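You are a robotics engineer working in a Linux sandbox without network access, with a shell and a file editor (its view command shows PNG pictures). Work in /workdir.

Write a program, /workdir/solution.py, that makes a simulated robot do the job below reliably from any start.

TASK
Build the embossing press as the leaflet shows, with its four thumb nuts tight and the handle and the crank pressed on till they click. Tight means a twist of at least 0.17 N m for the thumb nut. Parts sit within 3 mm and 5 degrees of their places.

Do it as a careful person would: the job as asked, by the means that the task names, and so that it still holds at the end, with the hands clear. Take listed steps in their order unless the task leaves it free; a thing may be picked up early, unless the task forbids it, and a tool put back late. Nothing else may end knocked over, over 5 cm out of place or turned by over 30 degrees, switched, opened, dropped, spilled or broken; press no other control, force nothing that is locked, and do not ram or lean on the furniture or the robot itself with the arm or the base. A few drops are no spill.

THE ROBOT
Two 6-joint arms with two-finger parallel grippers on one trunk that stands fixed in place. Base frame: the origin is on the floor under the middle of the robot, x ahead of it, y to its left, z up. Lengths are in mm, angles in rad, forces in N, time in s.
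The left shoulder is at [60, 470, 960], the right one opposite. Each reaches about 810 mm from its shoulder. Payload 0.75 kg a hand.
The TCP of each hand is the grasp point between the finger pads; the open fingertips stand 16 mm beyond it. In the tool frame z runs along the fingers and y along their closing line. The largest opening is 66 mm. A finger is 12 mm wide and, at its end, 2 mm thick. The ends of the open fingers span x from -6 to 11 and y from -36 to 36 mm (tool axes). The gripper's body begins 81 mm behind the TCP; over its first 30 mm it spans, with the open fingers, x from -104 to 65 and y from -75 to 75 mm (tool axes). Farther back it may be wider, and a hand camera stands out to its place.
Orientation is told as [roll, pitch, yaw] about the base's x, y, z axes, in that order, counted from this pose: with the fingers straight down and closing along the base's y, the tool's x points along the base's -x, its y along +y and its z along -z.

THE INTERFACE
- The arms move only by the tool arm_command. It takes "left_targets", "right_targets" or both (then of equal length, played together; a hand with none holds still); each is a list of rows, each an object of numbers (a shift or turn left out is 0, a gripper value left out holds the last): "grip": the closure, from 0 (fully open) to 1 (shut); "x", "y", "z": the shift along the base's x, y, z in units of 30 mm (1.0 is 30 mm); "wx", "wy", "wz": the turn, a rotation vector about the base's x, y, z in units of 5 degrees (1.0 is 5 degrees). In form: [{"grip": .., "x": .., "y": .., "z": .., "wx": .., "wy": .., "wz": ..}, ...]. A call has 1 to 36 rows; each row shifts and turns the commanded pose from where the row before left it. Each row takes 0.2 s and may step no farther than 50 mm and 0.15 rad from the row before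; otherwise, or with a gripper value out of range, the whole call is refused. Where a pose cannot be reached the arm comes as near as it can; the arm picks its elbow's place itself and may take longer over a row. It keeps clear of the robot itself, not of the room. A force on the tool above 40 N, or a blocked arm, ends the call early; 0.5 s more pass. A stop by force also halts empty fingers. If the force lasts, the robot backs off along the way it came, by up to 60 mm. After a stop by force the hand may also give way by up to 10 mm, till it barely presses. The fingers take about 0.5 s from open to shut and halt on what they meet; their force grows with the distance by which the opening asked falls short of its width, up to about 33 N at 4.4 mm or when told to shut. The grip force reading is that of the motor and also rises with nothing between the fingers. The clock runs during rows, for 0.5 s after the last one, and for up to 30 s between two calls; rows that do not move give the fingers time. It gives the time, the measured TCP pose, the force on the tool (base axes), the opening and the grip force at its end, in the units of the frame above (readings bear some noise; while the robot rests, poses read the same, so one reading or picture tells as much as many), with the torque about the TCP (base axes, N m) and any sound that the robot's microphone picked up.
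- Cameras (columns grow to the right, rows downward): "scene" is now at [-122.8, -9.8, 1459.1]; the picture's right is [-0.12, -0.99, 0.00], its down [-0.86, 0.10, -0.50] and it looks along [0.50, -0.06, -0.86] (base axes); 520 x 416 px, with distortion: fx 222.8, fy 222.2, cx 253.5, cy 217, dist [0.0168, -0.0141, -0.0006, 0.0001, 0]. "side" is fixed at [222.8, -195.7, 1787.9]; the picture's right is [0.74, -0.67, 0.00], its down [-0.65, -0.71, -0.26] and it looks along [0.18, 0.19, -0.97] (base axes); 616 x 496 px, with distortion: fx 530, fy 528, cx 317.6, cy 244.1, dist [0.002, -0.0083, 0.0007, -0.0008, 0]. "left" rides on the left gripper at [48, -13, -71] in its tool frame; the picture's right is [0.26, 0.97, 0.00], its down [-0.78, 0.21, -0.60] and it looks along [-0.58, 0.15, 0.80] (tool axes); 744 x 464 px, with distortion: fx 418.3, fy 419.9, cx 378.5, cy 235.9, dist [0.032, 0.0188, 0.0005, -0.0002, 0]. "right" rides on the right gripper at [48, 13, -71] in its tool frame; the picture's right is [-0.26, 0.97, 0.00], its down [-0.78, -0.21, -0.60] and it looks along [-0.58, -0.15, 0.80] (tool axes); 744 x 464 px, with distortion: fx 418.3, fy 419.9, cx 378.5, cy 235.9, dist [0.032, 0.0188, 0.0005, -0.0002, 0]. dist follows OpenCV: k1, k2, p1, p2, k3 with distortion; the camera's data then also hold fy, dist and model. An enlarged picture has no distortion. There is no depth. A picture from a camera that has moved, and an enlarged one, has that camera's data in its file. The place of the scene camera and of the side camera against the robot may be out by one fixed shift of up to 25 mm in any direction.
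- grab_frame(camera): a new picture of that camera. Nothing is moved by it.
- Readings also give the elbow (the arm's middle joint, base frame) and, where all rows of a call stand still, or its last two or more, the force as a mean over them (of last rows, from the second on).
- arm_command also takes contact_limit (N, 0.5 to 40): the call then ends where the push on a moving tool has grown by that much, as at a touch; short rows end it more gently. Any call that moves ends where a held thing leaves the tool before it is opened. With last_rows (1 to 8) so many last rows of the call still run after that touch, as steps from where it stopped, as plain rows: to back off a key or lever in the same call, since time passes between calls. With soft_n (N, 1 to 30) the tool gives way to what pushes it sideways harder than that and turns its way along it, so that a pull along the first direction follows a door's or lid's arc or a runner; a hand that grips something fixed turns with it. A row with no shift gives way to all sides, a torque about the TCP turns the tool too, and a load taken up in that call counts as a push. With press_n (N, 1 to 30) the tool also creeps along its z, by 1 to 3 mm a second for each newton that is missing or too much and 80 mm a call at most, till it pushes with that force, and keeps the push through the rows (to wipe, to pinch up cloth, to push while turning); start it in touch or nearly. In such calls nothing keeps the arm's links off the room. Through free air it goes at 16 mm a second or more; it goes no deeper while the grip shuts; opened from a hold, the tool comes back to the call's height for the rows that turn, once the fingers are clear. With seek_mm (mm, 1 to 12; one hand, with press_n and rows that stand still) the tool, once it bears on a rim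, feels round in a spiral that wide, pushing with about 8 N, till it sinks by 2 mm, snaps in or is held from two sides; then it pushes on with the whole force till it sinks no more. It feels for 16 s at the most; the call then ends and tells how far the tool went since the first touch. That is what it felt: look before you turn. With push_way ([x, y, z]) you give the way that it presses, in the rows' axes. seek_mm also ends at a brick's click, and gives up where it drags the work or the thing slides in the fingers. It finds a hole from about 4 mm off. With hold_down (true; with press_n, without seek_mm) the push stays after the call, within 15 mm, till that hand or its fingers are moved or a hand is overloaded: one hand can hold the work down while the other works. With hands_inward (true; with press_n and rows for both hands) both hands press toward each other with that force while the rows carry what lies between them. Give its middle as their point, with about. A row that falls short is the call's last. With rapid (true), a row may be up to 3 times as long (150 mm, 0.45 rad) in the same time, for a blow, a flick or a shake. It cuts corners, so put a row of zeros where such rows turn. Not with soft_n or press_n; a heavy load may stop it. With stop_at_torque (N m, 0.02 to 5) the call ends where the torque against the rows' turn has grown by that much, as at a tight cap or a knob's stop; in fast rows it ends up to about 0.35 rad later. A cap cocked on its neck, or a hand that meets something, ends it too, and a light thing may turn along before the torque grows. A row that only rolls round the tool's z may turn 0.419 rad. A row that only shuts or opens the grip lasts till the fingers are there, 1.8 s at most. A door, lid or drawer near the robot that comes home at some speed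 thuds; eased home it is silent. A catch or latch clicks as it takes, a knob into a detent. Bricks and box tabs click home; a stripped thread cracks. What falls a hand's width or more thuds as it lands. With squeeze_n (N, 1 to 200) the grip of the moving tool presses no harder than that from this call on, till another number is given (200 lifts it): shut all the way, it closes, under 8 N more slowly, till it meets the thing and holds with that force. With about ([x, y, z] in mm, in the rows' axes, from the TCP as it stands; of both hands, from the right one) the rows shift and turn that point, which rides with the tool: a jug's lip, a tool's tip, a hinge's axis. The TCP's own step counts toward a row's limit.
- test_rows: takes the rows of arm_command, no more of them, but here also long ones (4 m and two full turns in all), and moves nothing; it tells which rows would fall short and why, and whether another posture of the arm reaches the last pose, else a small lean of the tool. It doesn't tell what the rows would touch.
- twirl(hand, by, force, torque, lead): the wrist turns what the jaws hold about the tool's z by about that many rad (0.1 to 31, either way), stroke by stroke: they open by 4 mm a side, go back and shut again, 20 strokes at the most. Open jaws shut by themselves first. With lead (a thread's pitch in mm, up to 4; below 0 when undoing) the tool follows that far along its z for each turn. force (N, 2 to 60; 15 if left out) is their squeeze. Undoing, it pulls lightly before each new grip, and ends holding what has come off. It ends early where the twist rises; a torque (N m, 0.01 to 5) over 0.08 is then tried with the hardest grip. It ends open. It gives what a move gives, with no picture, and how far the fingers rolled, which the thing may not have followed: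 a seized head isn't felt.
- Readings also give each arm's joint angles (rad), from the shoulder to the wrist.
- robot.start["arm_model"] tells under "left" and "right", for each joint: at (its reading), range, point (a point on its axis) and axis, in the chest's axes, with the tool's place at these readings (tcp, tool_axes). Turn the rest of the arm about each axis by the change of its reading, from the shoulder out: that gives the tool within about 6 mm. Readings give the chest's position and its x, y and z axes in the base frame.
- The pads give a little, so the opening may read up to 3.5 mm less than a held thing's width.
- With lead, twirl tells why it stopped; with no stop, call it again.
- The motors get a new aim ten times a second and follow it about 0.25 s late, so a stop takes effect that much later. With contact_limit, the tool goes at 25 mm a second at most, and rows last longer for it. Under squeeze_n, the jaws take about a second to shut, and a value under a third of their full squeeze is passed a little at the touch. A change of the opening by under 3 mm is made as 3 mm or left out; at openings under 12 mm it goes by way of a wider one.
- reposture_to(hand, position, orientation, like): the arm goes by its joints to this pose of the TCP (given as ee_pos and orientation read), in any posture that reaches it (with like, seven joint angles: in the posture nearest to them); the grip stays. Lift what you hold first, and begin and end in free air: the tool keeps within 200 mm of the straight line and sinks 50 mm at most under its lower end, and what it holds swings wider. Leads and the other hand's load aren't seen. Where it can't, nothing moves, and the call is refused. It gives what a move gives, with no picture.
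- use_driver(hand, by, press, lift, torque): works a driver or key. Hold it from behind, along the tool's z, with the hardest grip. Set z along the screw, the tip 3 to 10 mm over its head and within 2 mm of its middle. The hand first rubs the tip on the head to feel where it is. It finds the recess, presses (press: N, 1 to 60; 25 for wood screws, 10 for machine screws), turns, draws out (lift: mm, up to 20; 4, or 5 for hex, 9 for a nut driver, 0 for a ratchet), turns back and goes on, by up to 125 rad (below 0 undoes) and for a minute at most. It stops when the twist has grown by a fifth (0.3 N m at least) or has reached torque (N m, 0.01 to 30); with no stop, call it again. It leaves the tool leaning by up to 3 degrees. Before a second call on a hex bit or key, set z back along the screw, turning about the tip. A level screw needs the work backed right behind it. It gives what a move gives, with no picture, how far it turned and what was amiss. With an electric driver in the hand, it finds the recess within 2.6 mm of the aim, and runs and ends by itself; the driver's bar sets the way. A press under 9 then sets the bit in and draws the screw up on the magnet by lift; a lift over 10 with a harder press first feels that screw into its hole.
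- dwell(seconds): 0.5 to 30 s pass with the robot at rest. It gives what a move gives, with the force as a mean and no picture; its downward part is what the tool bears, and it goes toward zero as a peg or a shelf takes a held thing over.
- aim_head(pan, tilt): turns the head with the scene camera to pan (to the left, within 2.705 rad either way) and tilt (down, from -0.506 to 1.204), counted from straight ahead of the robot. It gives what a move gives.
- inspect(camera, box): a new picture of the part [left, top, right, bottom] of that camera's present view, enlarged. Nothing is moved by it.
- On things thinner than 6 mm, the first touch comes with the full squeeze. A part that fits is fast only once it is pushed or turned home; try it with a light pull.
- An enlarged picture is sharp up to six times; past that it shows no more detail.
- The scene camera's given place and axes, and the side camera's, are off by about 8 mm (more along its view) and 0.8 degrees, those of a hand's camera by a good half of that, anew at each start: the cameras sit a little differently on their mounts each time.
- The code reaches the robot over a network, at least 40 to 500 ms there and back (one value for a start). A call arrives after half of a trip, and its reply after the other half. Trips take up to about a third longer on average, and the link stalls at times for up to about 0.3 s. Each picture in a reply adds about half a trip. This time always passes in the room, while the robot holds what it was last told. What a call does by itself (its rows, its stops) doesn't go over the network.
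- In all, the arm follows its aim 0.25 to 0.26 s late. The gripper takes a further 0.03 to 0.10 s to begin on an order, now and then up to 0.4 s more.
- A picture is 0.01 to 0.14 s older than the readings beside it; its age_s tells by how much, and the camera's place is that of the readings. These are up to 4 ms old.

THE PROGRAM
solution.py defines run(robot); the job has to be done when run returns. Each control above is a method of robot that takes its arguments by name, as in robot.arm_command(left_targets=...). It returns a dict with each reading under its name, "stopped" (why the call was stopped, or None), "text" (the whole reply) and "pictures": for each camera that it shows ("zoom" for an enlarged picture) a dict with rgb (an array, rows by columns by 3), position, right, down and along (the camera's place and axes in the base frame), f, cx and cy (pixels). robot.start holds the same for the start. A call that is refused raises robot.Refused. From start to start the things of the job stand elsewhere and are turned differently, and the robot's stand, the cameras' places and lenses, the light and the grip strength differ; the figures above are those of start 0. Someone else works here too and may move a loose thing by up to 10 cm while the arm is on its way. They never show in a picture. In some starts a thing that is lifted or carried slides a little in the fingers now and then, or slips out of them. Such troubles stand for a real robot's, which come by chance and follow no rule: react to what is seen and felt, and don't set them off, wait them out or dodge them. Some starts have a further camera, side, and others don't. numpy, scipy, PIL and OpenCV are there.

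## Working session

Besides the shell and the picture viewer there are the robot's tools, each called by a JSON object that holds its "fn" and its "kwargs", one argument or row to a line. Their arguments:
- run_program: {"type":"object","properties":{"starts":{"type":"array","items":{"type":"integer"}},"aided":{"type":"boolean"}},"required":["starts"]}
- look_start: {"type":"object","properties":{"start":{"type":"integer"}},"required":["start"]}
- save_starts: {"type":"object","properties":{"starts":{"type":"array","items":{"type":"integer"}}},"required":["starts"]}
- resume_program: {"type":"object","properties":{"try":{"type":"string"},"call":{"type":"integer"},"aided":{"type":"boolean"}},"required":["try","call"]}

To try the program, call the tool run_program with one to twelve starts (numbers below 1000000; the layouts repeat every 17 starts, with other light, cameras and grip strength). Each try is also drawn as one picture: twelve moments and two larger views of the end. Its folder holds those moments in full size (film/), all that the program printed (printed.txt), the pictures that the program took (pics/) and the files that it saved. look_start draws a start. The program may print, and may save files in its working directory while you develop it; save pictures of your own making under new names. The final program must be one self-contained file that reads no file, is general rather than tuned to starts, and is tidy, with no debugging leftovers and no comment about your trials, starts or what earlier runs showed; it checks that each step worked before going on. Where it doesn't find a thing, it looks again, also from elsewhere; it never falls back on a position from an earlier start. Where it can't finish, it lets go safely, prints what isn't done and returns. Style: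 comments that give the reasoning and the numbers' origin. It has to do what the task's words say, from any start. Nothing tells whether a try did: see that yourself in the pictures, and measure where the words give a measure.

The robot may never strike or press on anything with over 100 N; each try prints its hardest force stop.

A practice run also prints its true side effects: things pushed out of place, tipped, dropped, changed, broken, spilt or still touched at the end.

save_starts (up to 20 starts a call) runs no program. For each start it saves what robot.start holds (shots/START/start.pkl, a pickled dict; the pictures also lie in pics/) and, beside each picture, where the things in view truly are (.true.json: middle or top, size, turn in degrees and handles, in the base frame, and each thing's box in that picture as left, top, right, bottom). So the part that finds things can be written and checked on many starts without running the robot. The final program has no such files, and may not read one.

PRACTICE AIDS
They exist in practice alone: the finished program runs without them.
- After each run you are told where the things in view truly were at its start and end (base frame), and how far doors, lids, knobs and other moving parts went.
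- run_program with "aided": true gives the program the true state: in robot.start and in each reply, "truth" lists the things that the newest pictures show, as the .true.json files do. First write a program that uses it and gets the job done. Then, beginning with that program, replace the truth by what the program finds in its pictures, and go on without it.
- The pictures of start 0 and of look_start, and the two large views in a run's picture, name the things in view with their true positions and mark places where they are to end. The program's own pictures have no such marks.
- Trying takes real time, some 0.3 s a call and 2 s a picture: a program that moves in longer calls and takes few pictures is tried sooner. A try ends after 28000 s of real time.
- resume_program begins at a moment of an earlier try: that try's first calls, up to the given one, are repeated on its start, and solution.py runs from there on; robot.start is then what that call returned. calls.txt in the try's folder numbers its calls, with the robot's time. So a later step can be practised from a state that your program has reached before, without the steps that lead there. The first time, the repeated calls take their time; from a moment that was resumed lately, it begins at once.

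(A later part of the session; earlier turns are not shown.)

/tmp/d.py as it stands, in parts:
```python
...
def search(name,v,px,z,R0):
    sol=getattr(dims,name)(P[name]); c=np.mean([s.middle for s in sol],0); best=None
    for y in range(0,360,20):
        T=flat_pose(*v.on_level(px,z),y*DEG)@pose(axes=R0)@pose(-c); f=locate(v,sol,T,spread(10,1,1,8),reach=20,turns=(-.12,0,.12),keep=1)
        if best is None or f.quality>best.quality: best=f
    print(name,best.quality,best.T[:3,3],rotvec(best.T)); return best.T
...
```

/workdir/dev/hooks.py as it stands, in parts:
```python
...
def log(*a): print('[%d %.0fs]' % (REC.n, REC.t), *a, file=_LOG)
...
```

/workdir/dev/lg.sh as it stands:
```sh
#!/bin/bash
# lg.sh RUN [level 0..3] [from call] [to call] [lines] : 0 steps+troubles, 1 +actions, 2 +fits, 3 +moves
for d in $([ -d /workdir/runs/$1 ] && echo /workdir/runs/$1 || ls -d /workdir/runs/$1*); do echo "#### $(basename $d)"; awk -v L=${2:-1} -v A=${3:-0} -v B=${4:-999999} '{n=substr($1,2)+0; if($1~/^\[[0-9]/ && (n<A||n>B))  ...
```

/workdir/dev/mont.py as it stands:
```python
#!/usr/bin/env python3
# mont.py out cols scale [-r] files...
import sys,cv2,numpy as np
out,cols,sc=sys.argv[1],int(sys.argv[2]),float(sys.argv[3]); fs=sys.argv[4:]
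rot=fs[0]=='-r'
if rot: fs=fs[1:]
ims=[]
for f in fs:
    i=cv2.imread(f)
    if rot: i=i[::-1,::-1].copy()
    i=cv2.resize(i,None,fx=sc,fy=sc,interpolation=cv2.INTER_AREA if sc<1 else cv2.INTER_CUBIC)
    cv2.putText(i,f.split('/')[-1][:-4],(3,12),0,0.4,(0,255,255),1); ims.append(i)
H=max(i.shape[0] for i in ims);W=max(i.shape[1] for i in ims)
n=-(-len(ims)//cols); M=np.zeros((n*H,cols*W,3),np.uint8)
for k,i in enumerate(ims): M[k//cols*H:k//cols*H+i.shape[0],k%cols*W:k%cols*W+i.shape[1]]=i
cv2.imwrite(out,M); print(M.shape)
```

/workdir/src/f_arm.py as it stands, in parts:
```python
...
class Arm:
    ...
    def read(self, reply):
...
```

View /workdir/v/a.png

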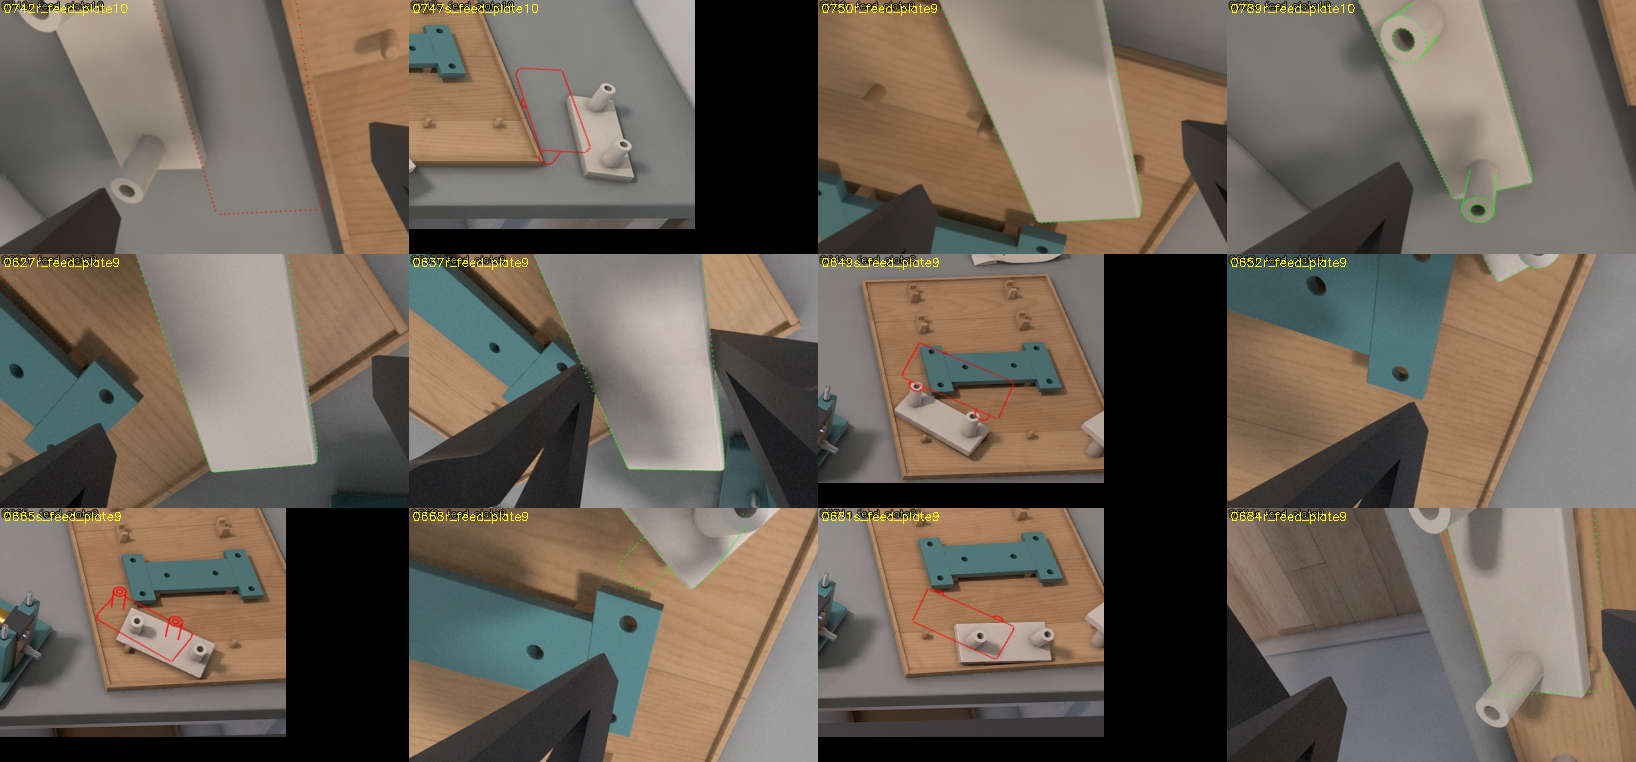

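```bash
cd /workdir && dev/lg.sh 046_start21 3 965 1046 70 | grep -v " fit " | cut -c1-150; dev/lg.sh 046_start21 1 1046 1700 400 | grep -v " fit " | cut -c1-150 | awk 'NR<75'
```

```text
#### 046_start21
[982 1625s] study True rel [0.3 -0.1 0.1] h 0.1 tilt 0.1 yaw -0.1 F[-2 2 -3] w65.6
[982 1625s] == STEP 18 screw_down nut cpu 289
[982 1625s] stroke left lean 1 span 330
[983 1633s] mv l 7 free [-0.1 0.2 1.5 -0 -0.5 -0.2] F[-1 2 -0] w65.6 tw -0.00
[985 1636s] mv r 5 free [1.8 -0.4 -3.9 0 0.1 -0.3] F[0 11 -1] w66.0 tw 0.02
[987 1636s] study True rel [-0.1 0 -0] h -0.0 tilt 0.2 yaw -0.1 F[-3 4 -0] w65.6
[988 1641s] mv l 13 free [-0.9 -0 0.4 -0.2 0 -0] F[-3 3 1] w34.6 tw 0.03
[989 1642s] mv l 1 free [-0.6 0.4 -0 0 -0 -0.1] F[-5 5 0] w34.6 tw -0.00
[991 1648s] mv l 21 [0 0.6 2.3 0.3 -0 0.5] F[-2 4 -1] w22.6 tw 0.00
[992 1649s] mv l 1 [-0 0.1 0.1 0.1 0.1 -0.2] F[-6 7 -6] w22.6 tw -0.02
[994 1655s] mv l 21 free [-0.3 -1.3 5.2 -0.3 0.1 -0.4] F[-2 2 -0] w35.5 tw 0.02
[996 1657s] mv l 2 free [1.6 -2.3 2.8 -0.4 -0.5 -0] F[4 -5 1] w35.5 tw -0.01
[997 1658s] mv l 1 free [0.2 -0.2 -1.6 -0 -0.2 0.2] F[2 -0 -2] w35.5 tw 0.03
[998 1659s] mv l 1 free [-0.1 -0.1 1.9 0 -0.2 0.2] F[-5 6 0] w35.5 tw 0.02
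[999 1660s] mv l 1 free [-0.2 -0.2 -1.9 0.2 0.2 0.1] F[-3 4 2] w35.5 tw 0.01
[1000 1660s] mv l 1 free [-0.1 -0.2 -1.9 -0 0.1 -0.1] F[6 -8 1] w35.5 tw -0.01
[1001 1661s] mv l 1 free [-0.6 0.3 1.3 0.1 0.2 0.1] F[-2 2 -2] w35.5 tw 0.01
[1003 1668s] mv l 21 [0.1 0.3 1.4 -0.1 -0.2 0.5] F[-2 1 0] w22.6 tw -0.01
[1004 1669s] mv l 1 [0.1 -0.1 -0 0 -0 0] F[4 -6 3] w22.6 tw -0.04
[1006 1675s] mv l 21 free [1.2 0.1 3 -0.2 -0.1 0] F[1 -2 1] w34.6 tw 0.00
[1008 1676s] mv l 1 free [1.6 -0.6 0.7 -0.3 -0.3 0.4] F[1 -1 1] w34.6 tw 0.01
[1009 1677s] mv l 1 free [0.7 -0.6 -0.1 -0.3 -0.1 0.2] F[2 -3 1] w34.6 tw -0.02
[1010 1678s] mv l 1 free [-0.6 1.1 1.5 0.2 0.2 0.1] F[-4 7 -0] w34.6 tw 0.02
[1011 1679s] mv l 1 free [0.7 -0.5 -0.4 0.1 0.1 0.1] F[-6 7 -0] w34.6 tw -0.01
[1012 1680s] mv l 1 free [0.7 0.1 -1.1 0 -0.1 0.2] F[7 -9 1] w34.6 tw 0.02
[1013 1681s] mv l 1 free [0.3 0.4 -1.1 0 -0.1 -0.1] F[8 -9 0] w34.6 tw 0.01
[1015 1688s] mv l 21 [-0.8 1.2 1.1 0.1 -0 0.3] F[4 -6 7] w22.6 tw 0.02
[1016 1689s] mv l 1 [0 0.1 0 -0 -0.1 -0.1] F[5 -7 5] w22.6 tw 0.04
[1018 1695s] mv l 21 free [-0.5 0.7 3.5 -0 0 -0.1] F[-2 2 0] w34.6 tw 0.04
[1020 1697s] mv l 1 free [0.3 0.2 -0.3 -0.1 -0.1 -0.2] F[6 -6 2] w34.6 tw -0.03
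[1022 1704s] mv l 21 [0.3 0.8 0.8 0 -0.1 0.7] F[-0 -0 0] w22.6 tw 0.03
[1023 1704s] mv l 1 [0.1 -0 -0.1 -0 -0.1 -0.2] F[2 -4 4] w22.6 tw -0.05
[1025 1711s] mv l 21 free [0.9 0.1 4.2 -0.1 -0.2 0.2] F[-1 2 -0] w34.6 tw -0.03
[1027 1712s] mv l 2 free [1.1 -0.5 0.5 -0.4 -0.2 0.2] F[-2 4 7] w34.6 tw -0.04
[1028 1713s] mv l 1 free [1.1 -0.4 0.6 -0.2 -0 0.3] F[-5 8 2] w34.6 tw 0.01
[1029 1714s] mv l 1 free [1.1 -0.6 0.7 -0.3 -0.4 0] F[6 -9 2] w34.6 tw 0.04
[1030 1715s] mv l 1 free [0.4 -0.2 0.5 0.2 0.1 -0.2] F[-3 6 4] w34.6 tw -0.06
[1032 1722s] mv l 21 [1.8 -0.4 1.8 -0.4 -0.5 0.2] F[5 -6 -1] w22.7 tw 0.03
[1033 1723s] mv l 1 [0.1 -0.1 0 0 0 -0.1] F[3 -4 4] w22.7 tw -0.01
[1035 1729s] mv l 21 free [-2.4 -0.9 1.5 0.1 0.1 -0.2] F[-4 4 0] w34.7 tw 0.01
[1037 1730s] mv l 1 free [-0.3 -2.8 1.6 -0.5 -0.4 -0.1] F[2 -3 10] w34.4 tw 0.08
[1038 1731s] mv l 1 free [-1.6 -0.5 1.8 0 0 -0.4] F[-3 4 6] w34.7 tw -0.05
[1039 1732s] mv l 1 free [-0.4 -1.2 1.7 -0.3 -0.2 0.1] F[-7 8 7] w34.6 tw 0.01
[1040 1733s] mv l 1 free [0.1 -1.4 1.2 -0.4 -0.1 0.1] F[-2 2 5] w34.8 tw 0.02
[1041 1734s] mv l 1 free [0.3 -1.4 1.3 -0.4 -0.1 -0.1] F[3 -6 11] w34.8 tw -0.04
[1042 1735s] mv l 1 free [-0.3 -0.5 1.4 -0.2 -0 0.4] F[-3 3 5] w34.6 tw 0.05
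[1043 1739s] !! the fingers missed the nut @ screw_down
[1044 1740s] mv l 1 [-0.1 -0 0.1 -0.1 -0.1 -0] F[2 -5 9] w5.4 tw 0.05
[1044 1740s] let_go left F[2 -5 9] w5.4
[1045 1741s] mv l 1 [0 0 0 0 0 0] F[3 -6 7] w5.4 tw 0.01
#### 046_start21
[1055 1764s] study False rel [-0 0 -4.4] h -4.4 tilt 0.2 yaw -0.1 F[5 6 0] w66.0
[1055 1764s] refind nut21 [394.2 -4.1 845.6]
[1062 1775s] found [344.1 242.1 753] up [-0 -0 1]
[1062 1775s] take nut21 left lean 8 sw 0 at [344.1 242.1 753] room 2.0
[1072 1792s] shut want 23.6 F[-3 4 20] w23.6 miss [1 -1.1 2.3 -0.5 -0.1 0.4]
[1074 1794s] insert left lean 8
[1078 1804s] study True rel [4.1 -3.3 15.3] h 15.3 tilt 0.6 yaw 88.7 F[-1 2 1] w23.6
[1082 1808s] study True rel [-0.3 0.1 12.3] h 12.3 tilt 0.1 yaw 89.7 F[-1 0 -3] w23.6
[1086 1813s] study True rel [0.8 0.3 -0] h -0.0 tilt 0.6 yaw 89.6 F[6 -8 2] w23.6
[1086 1813s] let_go left F[6 -8 2] w23.6
[1093 1822s] study True rel [-0.6 0.2 -0] h -0.0 tilt 0.3 yaw 0.0 F[-1 1 -2] w65.5
[1093 1822s] stroke right lean 1 span 330
[1098 1846s] study True rel [-1 0.1 -0.1] h -0.1 tilt 0.3 yaw -0.1 F[-3 -3 -0] w66.0
[1190 1996s] let_go right F[1 1 -0] w35.2
[1198 2004s] !! the base isn't where it should be @ screw_down>sits>study>check_base>lose
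[1200 2008s] refind base0 [349.8 -51.2 795]
[1205 2025s] found [369.6 -63.3 795.1] up [0 -0 1]
[1209 2046s] study True rel [-0.1 -0.9 -4.7] h -4.7 tilt 0.3 yaw -0.2 F[-5 -6 -2] w66.0
[1209 2046s] stroke right lean 1 span 330
[1214 2067s] study True rel [-0.4 -1.2 -5] h -5.0 tilt 0.2 yaw -0.1 F[-5 -5 -1] w66.0
[1289 2158s] let_go right F[-1 -1 -0] w35.2
[1296 2165s] study True rel [0.1 -1.1 -7.2] h -7.2 tilt 0.2 yaw -0.1 F[1 2 -2] w66.0
[1296 2165s] == STEP 19 mount nut cpu 333
[1296 2165s] take nut18 left lean 15 sw 0 at [341.3 232.4 753] room 1.9
[1299 2179s] !! the nut isn't where it should be @ mount>fetch>take>close_on>lose
[1301 2181s] refind nut18 [341.3 232.4 753]
[1306 2198s] found [359.1 302.6 753] up [0 -0 1]
[1306 2198s] take nut18 left lean 15 sw 0 at [359.1 302.6 753] room 1.6
[1316 2213s] shut want 23.6 F[1 -2 11] w22.3 miss [1 -2.2 1.5 -0.3 -0.3 0]
[1318 2215s] insert left lean 16
[1322 2228s] study True rel [-3.1 -2.4 18.8] h 18.8 tilt 0.4 yaw 30.4 F[-1 -1 1] w22.3
[1330 2235s] study True rel [-1.5 -0.6 7.2] h 7.2 tilt 0.3 yaw 30.4 F[5 -9 -2] w22.3
[1339 2244s] study True rel [0.6 2.5 7.2] h 7.2 tilt 0.4 yaw 30.2 F[-0 0 11] w22.3
[1343 2247s] study True rel [-0.1 -0.5 9.5] h 9.5 tilt 0.2 yaw 30.2 F[5 -9 -1] w22.3
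[1347 2254s] study True rel [1 2.5 7.2] h 7.2 tilt 0.5 yaw 29.9 F[2 -3 8] w22.3
[1356 2261s] study True rel [-0.3 -2.6 8.8] h 8.8 tilt 0.7 yaw 40.8 F[1 -2 -2] w22.2 SLID [-0.2 0.1 0.3 -3.6 0.8 -10.9]
[1365 2272s] study True rel [-0.3 3 7.2] h 7.2 tilt 0.4 yaw 30.6 F[1 -2 11] w22.2 SLID [-0.2 0 0.4 -3.5 1.1 -11.3]
[1371 2276s] study True rel [-0.4 0 9.3] h 9.3 tilt 0.5 yaw 30.1 F[2 -4 -1] w22.2 SLID [-0.1 -0 0.2 -3.4 1.3 -11.4]
[1376 2284s] study True rel [0.1 0 -0.1] h -0.1 tilt 0.1 yaw 21.0 F[-1 1 10] w22.2 SLID [-0.3 -0.1 0.4 -0.7 1.8 -2.8]
[1376 2284s] let_go left F[-1 1 10] w22.2
[1383 2293s] study True rel [-0 0.3 -0.1] h -0.1 tilt 0.2 yaw -0.0 F[3 -8 -1] w66.0
[1383 2293s] == STEP 20 screw_down nut cpu 345
[1383 2293s] stroke right lean 1 span 330
[1388 2313s] study True rel [-0.1 -0 -0.2] h -0.2 tilt 0.2 yaw -0.1 F[-2 -4 -1] w66.0
[1472 2452s] let_go right F[-1 -0 -1] w35.2
[1479 2459s] study True rel [-0.4 0 -5.2] h -5.2 tilt 0.4 yaw -0.0 F[0 1 -2] w66.0
[1479 2459s] == STEP 21 mount nut cpu 353
[1479 2459s] take nut20 left lean 0 sw 0 at [353.2 295.8 753] room 2.1
[1482 2470s] !! the nut isn't where it should be @ mount>fetch>take>close_on>lose
[1484 2472s] refind nut20 [353.2 295.8 753]
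[1494 2492s] found [511.5 60.9 745.4] up [0.1 0.6 0.8]
[1494 2492s] take nut19 left lean 7 sw -15 at [500.8 60.9 746.2] room -4.4
[1496 2500s] !! the nut lies otherwise than it seemed @ mount>fetch>take>close_on
[1498 2503s] take nut19 left lean 25 sw -15 at [496.7 60.6 750.4] room -9.6
[1508 2524s] shut want 23.6 F[-3 2 10] w23.6 miss [-1.8 -2.4 2 -0.4 -0.4 -14.9]
[1510 2526s] insert left lean 41
[1510 2526s] LACK 12 left
[1515 2538s] study True rel [-1.8 -0.5 14.6] h 14.6 tilt 0.9 yaw -88.2 F[-1 1 2] w23.6
[1523 2545s] study True rel [-3.2 2.7 9.6] h 9.6 tilt 0.2 yaw 88.7 F[-3 3 -1] w23.6
[1529 2551s] study True rel [0 1.4 8.3] h 8.4 tilt 0.4 yaw 89.3 F[-2 3 8] w23.5
[1538 2558s] study True rel [-0.7 1.8 12] h 12.0 tilt 0.1 yaw 88.5 F[-3 3 -1] w23.4
[1546 2570s] study True rel [-0.8 0.4 7.8] h 7.8 tilt 0.1 yaw 89.3 F[-5 5 2] w23.4
[1550 2574s] study True rel [-0.9 -0.1 9.6] h 9.6 tilt 0.1 yaw 89.3 F[7 -5 -1] w23.4
[1554 2578s] study True rel [0.5 0.6 7.8] h 7.8 tilt 0.4 yaw 89.1 F[0 0 3] w23.4
[1560 2583s] study True rel [0.6 -0.2 12] h 12.0 tilt 0.3 yaw 89.4 F[-2 2 -1] w23.4 SLID [-0.2 -0 0 2.8 1.4 2.4]
[1564 2591s] study True rel [0.4 1.2 7.8] h 7.8 tilt 0.2 yaw 89.2 F[-4 4 3] w23.4 SLID [-0.2 -0 0.1 3.3 1.6 2.9]
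[1569 2607s] study True rel [0.6 0.8 11.5] h 11.5 tilt 0.1 yaw 88.7 F[1 -2 -2] w23.4 SLID [-0.2 -0.1 0.1 3.8 1.8 3.1]
[1573 2611s] study True rel [0.7 -0.1 10.9] h 10.9 tilt 0.2 yaw 89.6 F[0 -0 -0] w23.4 SLID [-0.4 -0.1 0.4 4.2 1.9 3.3]
[1576 2614s] study True rel [0.9 1.1 7.7] h 7.7 tilt 0.4 yaw 89.5 F[0 1 4] w23.4 SLID [-0.4 -0.1 0.5 4.6 1.9 3.6]
[1582 2619s] study True rel [0.9 0.3 13] h 13.0 tilt 0.1 yaw 89.6 F[-4 3 1] w23.3 SLID [-0.5 -0.1 0.6 4.9 1.9 3.8]
[1586 2628s] study True rel [1 3.1 7.8] h 7.8 tilt 0.6 yaw 90.0 F[4 -4 6] w23.3 SLID [-0.4 -0.1 0.5 5.2 2 4.1]
[1591 2634s] study True rel [-0.1 0.4 10.5] h 10.5 tilt 0.3 yaw 89.2 F[4 -4 -2] w23.3 SLID [-0.5 -0 0.6 5.5 2.2 4.4]
[1596 2639s] study True rel [1.1 1.3 7.4] h 7.4 tilt 0.7 yaw 89.9 F[1 1 4] w23.3 SLID [-0.9 -0.2 1 5.7 2.2 4.6]
```

```bash
cd /workdir && ls runs/046_start21/o | awk -F'[lrs]_' '$1>=980 && $1<=1300' | tr '\n' ' '; dev/lg.sh 046_start21 2 990 1056 70 | grep " fit " | cut -c1-150
```

```text
0982l_nut21.jpg 0982r_base0.jpg 0982r_nut21.jpg 0987l_nut21.jpg 0987r_base0.jpg 0987r_bridge8.jpg 0987r_nut21.jpg 1036r_base0.jpg 1055l_base0.jpg 1055l_bridge8.jpg 1055l_nut21.jpg 1055r_base0.jpg 1055r_bridge8.jpg 1055r_frame6.jpg 1055r_nut21.jpg 1058s_nut21.jpg 1064l_nut21.jpg 1074l_nut21.jpg 1078l_base0.jpg 1078l_bridge8.jpg 1078l_frame5.jpg 1078l_frame6.jpg 1078l_nut21.jpg 1078r_base0.jpg 1078r_bridge8.jpg 1078r_nut21.jpg 1082l_base0.jpg 1082l_bridge8.jpg 1082l_frame5.jpg 1082l_nut21.jpg 1082r_base0.jpg 1082r_bridge8.jpg 1082r_nut21.jpg 1086l_base0.jpg 1086l_bridge8.jpg 1086l_frame5.jpg 1086l_nut21.jpg 1086r_base0.jpg 1086r_bridge8.jpg 1086r_nut21.jpg 1093l_base0.jpg 1093l_bridge8.jpg 1093l_frame6.jpg 1093l_nut21.jpg 1093r_base0.jpg 1093r_bridge8.jpg 1093r_nut21.jpg 1098l_base0.jpg 1098l_bridge8.jpg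 1098l_nut21.jpg 1098r_base0.jpg 1098r_bridge8.jpg 1098r_frame6.jpg 1098r_nut21.jpg 1107l_base0.jpg 1116l_base0.jpg 1125l_base0.jpg 1132l_base0.jpg 1139l_base0.jpg 1158l_base0.jpg 1176l_base0.jpg 1197l_base0.jpg 1197l_bridge8.jpg 1197r_base0.jpg 1197r_bridge8.jpg 1197r_frame6.jpg 1198l_base0.jpg 1204s_base0.jpg 1209l_base0.jpg 1209l_nut21.jpg 1209r_base0.jpg 1209r_bridge8.jpg 1209r_nut21.jpg 1214l_base0.jpg 1214l_bridge8.jpg 1214l_nut21.jpg 1214r_nut21.jpg 1233l_base0.jpg 1259l_base0.jpg 1275l_base0.jpg 1296l_base0.jpg 1296l_bridge8.jpg 1296l_nut21.jpg 1296r_nut21.jpg 1299l_nut18.jpg [995 1655s] fit r base q 0.82 n 153 d [0.5 -0 -0.1 -0 -0 0.2]
[1007 1675s] fit r base q 0.83 n 151 d [-0 0.1 -0 0 -0 0.1]
[1019 1695s] fit r base q 0.82 n 151 d [-0.4 0.6 -0 0 -0 0.4]
[1026 1711s] fit r base q 0.84 n 151 d [-0.1 0.1 -0.1 -0 -0 0.3]
[1036 1729s] fit r base q 0.15 n 151 d [0.1 -0.2 0.3 0 -0 -0.2]
[1036 1729s] fit r base q 0.33 n 175 d [-3.1 -9.1 -0.1 -0 -0 2]
[1055 1764s] fit l base q 0.51 n 58 d [5.1 -1.8 4.6 -0.4 -0.4 0.3]
[1055 1764s] fit r base q 0.36 n 62 d [-2.1 4.6 2.1 0.4 0 0.5]
[1055 1764s] fit r base q 0.36 n 62 d [-2.1 4.6 2.1 0.4 0 0.5]
[1055 1764s] fit l base q 0.51 n 58 d [5.1 -1.8 4.6 -0.4 -0.4 0.3]
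[1055 1764s] fit l base q 0.64 n 54 d [-0.9 -4.3 3.8 -0.4 0 4.1]
[1055 1764s] fit r base q 0.42 n 45 d [3.8 5.9 1.4 0.4 -0.1 0.4]
[1055 1764s] fit r base q 0.37 n 46 d [0.5 5.1 -0.1 0 0.1 2.5]
[1055 1764s] fit l base q 0.64 n 54 d [-0.9 -4.3 3.8 -0.4 0 4.1]
[1055 1764s] fit r frame q 0.18 n 37 d [-6.2 5.5 1.9 0.4 0 -0.1]
[1055 1764s] fit l bridge q 0.29 n 219 d [0 -0 0.1 -0 -0 -0.1]
[1055 1764s] fit r bridge q 0.31 n 121 d [-4.4 6.2 1.6 0.4 -0 -0]
[1055 1764s] fit r bridge q 0.31 n 121 d [-4.4 6.2 1.6 0.4 -0 -0]
[1055 1764s] fit l bridge q 0.29 n 219 d [0 -0 0.1 -0 -0 -0.1]
[1055 1764s] fit l nut q 0.29 n 142 d [-0.2 0.9 -0.9 -0.3 0.3 0.2]
[1055 1764s] fit r nut q 0.47 n 127 d [-4.3 -6.5 -2.6 -0.2 0.1 -0.8]
[1055 1764s] fit r nut q 0.47 n 127 d [-4.3 -6.5 -2.6 -0.2 0.1 -0.8]
[1055 1764s] fit l nut q 0.29 n 142 d [-0.2 0.9 -0.9 -0.3 0.3 0.2]
[1055 1764s] fit l nut q 0.55 n 83 d [2.2 0.3 5.4 17.8 18.4 0]
[1055 1764s] fit r nut q 0.50 n 103 d [-3.2 -3.2 -7 6.3 0.3 -0.6]
[1055 1764s] fit r nut q 0.50 n 103 d [-3.2 -3.2 -7 6.3 0.3 -0.6]
[1055 1764s] fit l nut q 0.55 n 83 d [2.2 0.3 5.4 17.8 18.4 0]
[1055 1764s] fit l nut q 0.54 n 81 d [2.3 0.3 5.3 18.3 18.3 0.6]
[1055 1764s] fit r nut q 0.49 n 126 d [-4.2 -4.1 -4.2 7.7 0.7 2.3]
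[1055 1764s] fit r nut q 0.49 n 126 d [-4.2 -4.1 -4.2 7.7 0.7 2.3]
[1055 1764s] fit l nut q 0.54 n 81 d [2.3 0.3 5.3 18.3 18.3 0.6]
```

```bash
cd /workdir && a=runs/046_start21/o; python dev/mont.py v/a.png 3 0.7 $a/0987r_nut21.jpg $a/1036r_base0.jpg $a/1055r_nut21.jpg $a/1055l_nut21.jpg $a/1197l_base0.jpg $a/1198l_base0.jpg; dev/lg.sh 046_start21 3 1098 1198 200 | grep -E "fit|tw (0\.[1-9]|-0\.[1-9])" | cut -c1-150 | head -30; dev/lg.sh 046_start32 3 955 1010 60 | cut -c1-140
```

```text
(646, 1563, 3)
[1098 1846s] fit l base q 0.35 n 25 d [-2.6 -4.7 1.5 -0.3 0 -0.7]
[1098 1846s] fit r base q 0.20 n 65 d [6 -1.7 -0.1 0.1 -0.5 -0.4]
[1098 1846s] fit r base q 0.20 n 65 d [6 -1.7 -0.1 0.1 -0.5 -0.4]
[1098 1846s] fit l base q 0.35 n 25 d [-2.6 -4.7 1.5 -0.3 0 -0.7]
[1098 1846s] fit l base q 0.71 n 43 d [7.6 -11.3 7.9 -0.6 -0.7 0.4]
[1098 1846s] fit r base q 0.10 n 53 d [-1.1 1 -0 -0 0.1 0.2]
[1098 1846s] fit r base q 0.28 n 61 d [0.9 -10.3 0.1 -0.1 -0.1 -2.2]
[1098 1846s] fit l base q 0.71 n 43 d [7.6 -11.3 7.9 -0.6 -0.7 0.4]
[1098 1846s] fit r frame q 0.23 n 31 d [-7.7 2.2 0.5 0 0.4 0.7]
[1098 1846s] fit l bridge q 0.41 n 152 d [-0.2 1.3 -0.5 0.1 0 0.1]
[1098 1846s] fit r bridge q 0.29 n 254 d [4.9 1.8 -0.3 0.1 -0.2 0.2]
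[1098 1846s] fit r bridge q 0.29 n 254 d [4.9 1.8 -0.3 0.1 -0.2 0.2]
[1098 1846s] fit l bridge q 0.41 n 152 d [-0.2 1.3 -0.5 0.1 0 0.1]
[1098 1846s] fit l nut q 0.31 n 143 d [1.8 0.5 2.1 -0.3 0.2 -0]
[1098 1846s] fit r nut q 0.89 n 123 d [-2.2 5.7 0.8 0.1 0 0.7]
[1098 1846s] fit r nut q 0.89 n 123 d [-2.2 5.7 0.8 0.1 0 0.7]
[1098 1846s] fit l nut q 0.42 n 143 d [-0.2 0.6 0 -0.1 0 0]
[1107 1866s] fit l base q 0.39 n 64 d [0.1 2.4 0.2 -0.1 0.1 0.3]
[1107 1866s] fit l base q 0.46 n 86 d [-2 5.1 -0 0 0 -2.4]
[1116 1884s] fit l base q 0.37 n 63 d [0.3 2.8 -0.2 0.1 0 0.2]
[1116 1884s] fit l base q 0.37 n 65 d [-1.6 2.5 0.6 -0.1 0 -0.4]
[1125 1902s] fit l base q 0.35 n 62 d [0.4 2.9 -0.3 0.1 -0 0.1]
[1125 1902s] fit l base q 0.47 n 82 d [-2 5.2 -0.2 0.1 -0 -2.3]
[1132 1918s] fit l base q 0.39 n 62 d [-0.2 2.6 0.2 -0 0.1 0.4]
[1132 1918s] fit l base q 0.47 n 89 d [-2.2 5.3 0 0 0 -2.4]
[1139 1933s] fit l base q 0.42 n 64 d [1.9 0.4 -0.6 0 -0.1 -0.1]
[1139 1933s] fit l base q 0.40 n 64 d [-2 2.6 0.7 -0.1 0 0.9]
[1158 1958s] fit l base q 0.32 n 62 d [1.8 1.6 -0.8 0.2 -0.1 -0]
[1158 1958s] fit l base q 0.37 n 64 d [-2.1 2.8 0.7 0 -0 0.8]
[1172 1974s] mv r 2 [-1.8 0.8 0.2 -0.2 0 1.9] F[3 5 -2] w23.3 tw 0.24
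#### 046_start32
[955 1402s] mv l 1 free [-0.7 0.6 -1.4 0.1 0.2 -0] F[2 -2 -1] w34.7 tw 0.01
[956 1403s] mv l 1 free [-0.4 0.8 -1.1 0.2 0.2 -0] F[-2 3 -1] w34.7 tw 0.02
[958 1406s] mv l 3 [0.5 0.9 -0.6 0.3 -0.2 0.3] F[4 -5 0] w22.7 tw 0.01
[959 1407s] mv l 3 [0.2 0.8 -0.8 0.4 0 0.4] F[-0 0 0] w22.7 tw 0.03
[960 1409s] mv l 3 [0.3 1.1 -0.9 0.5 -0.2 0.4] F[1 0 2] w22.7 tw 0.04
[961 1410s] mv l 3 [0.4 1.1 -1 0.3 -0.3 0.4] F[4 -5 4] w22.7 tw 0.11
[962 1411s] mv l 3 [0.6 0.8 -1 0.3 -0.3 0.7] F[-3 3 6] w22.7 tw 0.07
[963 1412s] mv l 2 [0.4 0.9 -0.9 0.1 -0 0.6] F[-1 1 1] w22.7 tw 0.05
[964 1413s] mv l 2 [0.3 0.8 -0.8 0.2 -0.1 0.6] F[-6 8 -0] w22.7 tw 0.04
[965 1414s] mv l 2 [0.1 1 -0.8 0.2 0 0.3] F[-5 5 -0] w22.7 tw 0.03
[966 1415s] mv l 1 [0.1 -0 -0.1 -0.1 -0.1 -0] F[-1 1 2] w22.7 tw 0.01
[968 1421s] mv l 21 free [0.3 -0.8 -0 -0.1 -0.1 -0] F[4 -4 -0] w34.7 tw -0.02
[969 1421s] fit r base q 0.81 n 143 d [-0 -0.1 0 -0 0 -0]
[970 1422s] mv l 1 free [-0.5 -0.5 0 -0.1 0.1 0.1] F[3 -4 1] w34.7 tw 0.04
[972 1425s] mv l 3 [-0 1.2 -1.1 0.4 -0.1 0.3] F[-2 3 -10] w22.7 tw 0.02
[973 1426s] mv l 3 [0.1 1.3 -1.1 0.3 0.1 0.2] F[-1 1 -3] w22.7 tw -0.00
[974 1427s] mv l 3 [0.1 1.4 -1 0.5 -0 0.4] F[0 0 3] w22.7 tw -0.04
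[975 1429s] mv l 3 [0.2 1.2 -1.2 0.3 -0.2 0.2] F[3 -3 2] w22.7 tw -0.00
[976 1430s] mv l 3 [0.1 1.4 -1.1 0.3 -0.2 0.5] F[-1 2 4] w22.7 tw 0.00
[977 1431s] mv l 2 [0.4 1.3 -1.2 0.1 0.1 0.5] F[-6 6 4] w22.7 tw 0.03
[978 1432s] mv l 2 [0.4 1.3 -1.3 0.1 0 0.9] F[-1 4 3] w22.7 tw 0.14
[979 1433s] mv l 2 [0.8 1.1 -1.1 0.1 -0.1 1.5] F[-4 6 -0] w23.8 tw 0.23
[980 1434s] mv l 1 [0.1 -0 -0 -0 -0 -0.2] F[4 -4 5] w23.8 tw 0.03
[982 1438s] !! stopped in row 11 (left hand): the force on the tool passed its limit at 40 N @ screw_down>play>send>call
[983 1439s] mv l 1 [1.2 -0.3 3.3 -0.2 -0.1 0] F[-1 2 -2] w34.9 tw 0.01
[983 1439s] let_go left F[-1 2 -2] w34.9
[984 1440s] mv l 1 [1.4 -0.8 3.3 -0.3 -0.2 -0.1] F[3 -3 -2] w34.9 tw -0.02
[986 1442s] mv l 6 [3.1 -2.8 10.1 -1 -0.8 -0.2] F[0 0 -3] w41.9 tw -0.04
[987 1444s] mv l 3 free [2.9 -3.2 11.4 -1.3 -1.1 -0.2] F[0 -1 -2] w41.9 tw 0.03
[989 1446s] mv r 1 [0.4 -0.2 0.7 0.2 -0.1 0] F[-1 0 -2] w65.9 tw 0.02
[990 1448s] mv l 8 free [0 -2.8 2.7 0.6 -0.6 -0.4] F[6 -8 1] w65.8 tw -0.03
[992 1456s] mv r 16 free [2 -0.5 7.1 0.2 -0.1 0.6] F[-7 -4 1] w65.9 tw -0.01
[993 1457s] OFF right q [24.5 51.4 43.1 45.8 85.1 -148.9] d [0.1 -0.9 3.2 0.1 -2.1 -0.8] F[4 2 1] w65.9
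[995 1457s] fit r base q 0.71 n 20 d [5 1.2 -0.9 -0 -0.3 -0.6]
[995 1457s] fit l base q 0.64 n 26 d [2.8 -2.2 2.6 -0.4 -0.3 -0.1]
[995 1457s] fit r frame q 0.99 n 26 d [-0.7 -1.4 0.2 -0.1 0.2 -0.6]
[995 1457s] fit r bridge q 0.91 n 195 d [-0.2 -0.5 0.3 -0.1 0.2 -0.3]
[995 1457s] fit l bridge q 0.86 n 77 d [0.2 1.1 -2.1 0.7 -0.2 -0.8]
[995 1457s] fit r nut q 0.90 n 138 d [0.1 -0.5 -0.3 0.1 0.2 -0]
[995 1457s] fit l nut q 0.95 n 129 d [0.1 0 -0.2 -0.1 0.1 0]
[995 1457s] study True rel [-0.1 0 -6.1] h -6.1 tilt 0.4 yaw 0.3 F[1 -3 0] w65.8
[995 1457s] stroke left lean 1 span 338
[996 1467s] mv l 23 free [0.7 0.5 0.9 -0.2 -0 0.2] F[-6 7 -1] w65.8 tw -0.01
[998 1481s] mv r 59 free [0.8 0.5 1.7 0.4 0.2 0.3] F[-0 1 2] w65.9 tw -0.01
[1000 1481s] fit r base q 0.56 n 19 d [-0.7 -0.1 -1 -0.1 0.1 0.1]
[1000 1481s] fit l base q 0.80 n 31 d [-0.8 -1.4 -0.9 -0.3 0.2 -0.4]
[1000 1481s] fit r bridge q 0.87 n 104 d [0.2 -0.5 -1.4 -0.1 0.2 -0.1]
[1000 1481s] fit l bridge q 0.86 n 186 d [0.8 -0.8 1.3 -0.2 -0.1 0]
[1000 1481s] fit r nut q 0.88 n 142 d [-0.2 0.3 0.2 -0.2 -0.3 0.1]
[1000 1481s] fit l nut q 0.87 n 123 d [0.2 -0.3 0.2 0.1 0 -0.1]
[1000 1481s] study True rel [-0.2 0.1 -6.1] h -6.1 tilt 0.1 yaw 0.3 F[-6 7 -2] w65.8
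[1001 1485s] mv l 12 free [0.4 -0.8 2 -0.2 -0.1 0] F[0 -1 2] w35.1 tw -0.02
[1002 1486s] mv l 1 free [0.1 -0.4 1.6 -0.1 0.1 0] F[-1 2 0] w35.1 tw 0.01
[1003 1487s] mv l 1 free [-0.1 0.2 0.3 0.1 0 0] F[1 -0 -0] w35.1 tw -0.00
[1005 1490s] mv l 3 [-0.4 -1.9 0.7 -0.3 -0.3 1.1] F[1 -1 4] w22.7 tw 0.17
[1006 1492s] mv l 3 [-10 -4.5 -0.7 0.4 0.6 0] F[-9 9 1] w21.7 tw 0.18
[1007 1494s] !! stopped in row 3 (left hand): the held thing left the tool @ screw_down>play>send>call
[1009 1496s] mv r 1 [0.2 -0.2 5.1 0.7 0 0] F[-2 11 1] w65.9 tw -0.01
[1010 1498s] mv l 6 free [2.4 -7.2 11.2 -0.8 -0.7 -0.3] F[3 -6 0] w65.9 tw 0.01
```

View /workdir/v/a.png

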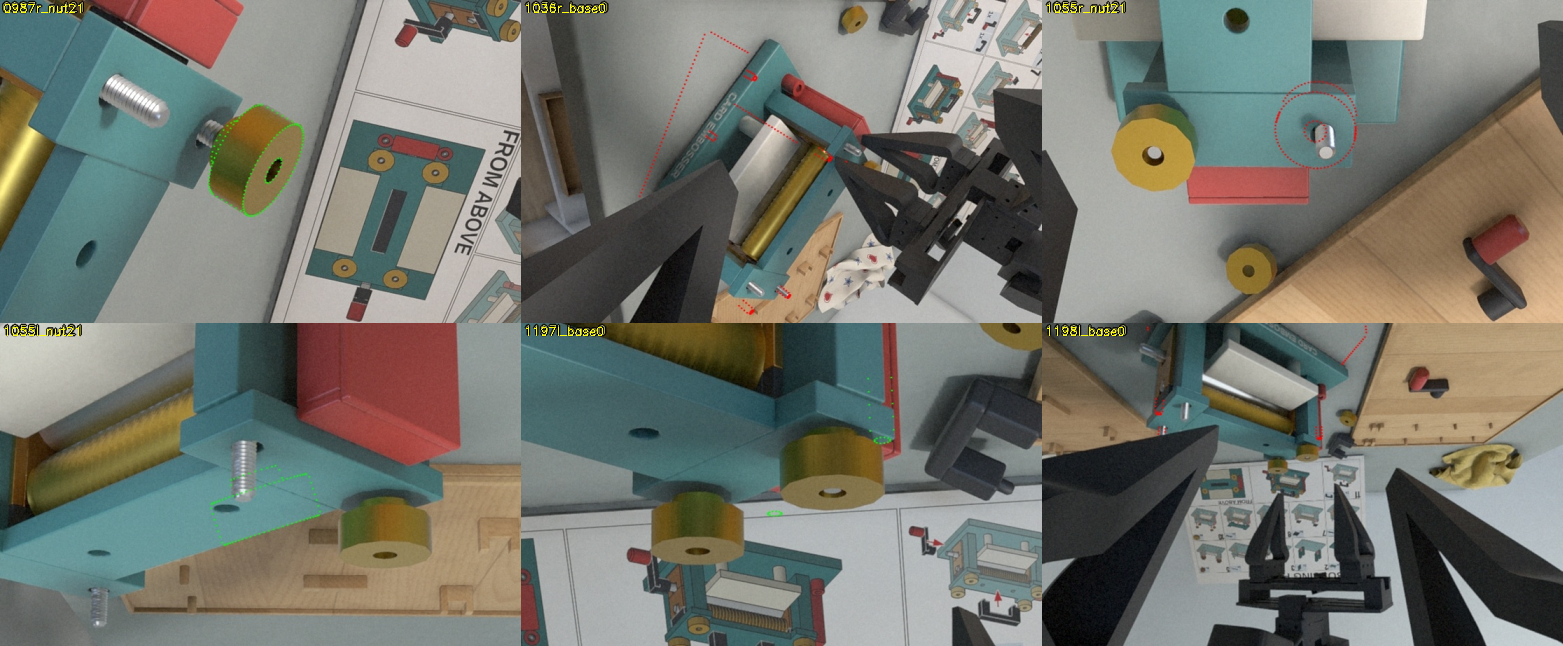

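```bash
cd /workdir && dev/lg.sh 046_start18 3 1640 1666 60 | cut -c1-140; dev/lg.sh 046_start23 3 366 396 60 | grep -v " fit " | cut -c1-170; python - <<'E'
import re,glob
for f in sorted(glob.glob('/workdir/runs/046_*/log.txt')):
    L=open(f).read().split('\n'); on=False; qs=[]
    for i,l in enumerate(L):
        if 'STEP' in l: on='screw_down' in l
        m=re.search(r'fit . base q (\S+) n (\d+)',l)
        if on and m and 'mv' in L[i-1] and ('mv' in L[i+1]): qs.append(float(m.group(1)))
    if qs: print(f[-19:-8],len(qs),min(qs),sorted(qs)[len(qs)//10])
E
```

```text
#### 046_start18
[1640 2284s] mv l 6 [0.2 2.2 -1.8 0.3 -0.3 0.5] F[-7 5 0] w22.6 tw -0.05
[1641 2285s] mv l 1 [0.4 -0.1 0 -0.3 0 0.1] F[7 -5 4] w22.6 tw 0.00
[1643 2288s] mv l 6 free [-3.5 -1.6 0.9 -0 0 -0.6] F[-6 7 0] w34.8 tw 0.07
[1644 2288s] fit r base q 0.93 n 64 d [-0 -0 0 0 -0 -0]
[1645 2289s] mv l 1 free [2.2 2 2.2 -0.3 -0.2 0.3] F[-6 6 1] w34.8 tw 0.02
[1646 2290s] mv l 1 free [0.4 0.8 0.1 0.2 0.2 0.3] F[-6 8 -1] w34.8 tw -0.01
[1647 2291s] mv l 1 free [-0.1 0.2 -5.3 0.2 0.3 0.1] F[9 -10 -1] w34.8 tw -0.02
[1648 2292s] mv l 1 free [-0.3 0.6 -5.7 0.2 0.2 0] F[4 -5 -3] w34.8 tw -0.04
[1649 2292s] mv l 1 free [0.8 -0.7 4.2 -0.4 -0.3 0.3] F[-1 2 -2] w34.8 tw -0.00
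[1650 2294s] mv l 1 free [-0.5 0.4 0 0.1 0 -0.1] F[-5 6 1] w34.8 tw -0.02
[1652 2297s] mv l 6 [0.2 1.8 1.5 0.2 -0.3 0.2] F[-10 8 0] w22.6 tw -0.04
[1653 2298s] mv l 1 [0.3 -0.1 -0.1 -0.2 0.1 0.2] F[8 -5 3] w22.6 tw 0.05
[1655 2301s] mv l 6 free [-0.7 -2.1 3.5 -0.4 -0.2 -0.2] F[-3 3 0] w34.8 tw 0.01
[1656 2301s] fit r base q 0.91 n 78 d [0.1 0.4 0.5 0 -0.1 0]
[1657 2302s] mv l 1 free [1 2.7 -1.7 0.5 0.1 0.4] F[-4 5 0] w34.8 tw 0.05
[1658 2303s] mv l 1 free [0.6 0.4 -3.8 0.2 0.1 -0] F[8 -9 -2] w34.8 tw 0.03
[1659 2304s] mv l 1 free [0 0.4 -2.2 0.1 0.1 -0.1] F[8 -11 -0] w34.8 tw -0.01
[1660 2305s] mv l 1 free [1.2 -1.3 7.2 -0.4 -0.3 0.1] F[-1 0 -2] w34.8 tw -0.01
[1661 2306s] mv l 1 free [-0.2 -0.1 -6.9 0.2 0.2 -0.1] F[9 -10 -0] w34.8 tw -0.03
[1662 2307s] mv l 1 free [1.5 -1.1 11.7 -0.6 -0.4 0.3] F[0 0 -0] w34.8 tw 0.04
[1663 2310s] !! the fingers missed the nut @ screw_down
[1664 2310s] mv l 1 [0.8 0 -2 -0.1 -0.3 -0.3] F[7 -7 4] w0.0 tw 0.01
[1664 2310s] let_go left F[7 -7 4] w0.0
[1665 2311s] mv l 1 [-0.1 0.2 -0.2 0 0 -0] F[-3 3 2] w0.0 tw -0.02
#### 046_start23
[383 596s] study True rel [0.4 -0.1 13.9] h 13.9 tilt 5.2 yaw 0.0 F[-4 -6 -3] w26.4 SLID [0.7 0.2 -0.4 -1.2 -5.3 -0.1]
[384 606s] mv r 8 [2.1 2.5 11.8 1 -0.7 0.1] F[-6 -9 4] w26.4 tw -0.00
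[386 606s] study True rel [-1.5 0.2 10.6] h 10.6 tilt 8.4 yaw 0.6 F[-6 -9 4] w26.4 SLID [0.9 -0.2 0.5 -11.9 -12.6 -1.9]
[387 613s] mv r 2 [-0 0.8 1.7 0.3 -0.1 -0.1] F[7 9 -4] w26.4 tw -0.01
[387 613s] !! the right arm doesn't reach @ mount>insert>centre>slide
[388 614s] mv l 1 [0 -0 -0 0.1 0 -0.2] F[0 0 -1] w65.7 tw -0.03
[389 614s] mv r 1 [-0.7 -1 -1.1 -0.2 0.2 0] F[3 4 -3] w26.4 tw 0.01
[390 617s] mv r 12 [0.3 0.9 3.9 0.4 -0.2 0] F[-3 -4 -2] w26.4 tw 0.01
[391 617s] put_down right [501.7 -116.7 755]
[392 621s] !! stopped in row 3 (right hand): the force on the tool passed its limit at 40 N @ mount>fetch>put_down>travel>follow>keep_to>play>send>call
[393 622s] mv l 1 [-0.3 -1.7 3.4 -0.4 0 -0.1] F[0 -0 -2] w65.7 tw 0.01
[394 622s] mv r 1 [2.5 4.6 15.7 1.3 -0.7 0] F[-5 -5 -2] w26.4 tw -0.01
[395 625s] mv r 10 [1.9 3.1 9.4 0.5 -0.1 -0.1] F[8 11 -3] w26.4 tw -0.01
[396 625s] put_down right [625.1 -322 762.1]
046_start18 59 0.82 0.85
046_start20 28 0.83 0.84
046_start21 4 0.82 0.82
046_start22 29 0.89 0.9
046_start23 37 0.88 0.9
046_start32 30 0.71 0.8
046_start33 29 0.86 0.86
```

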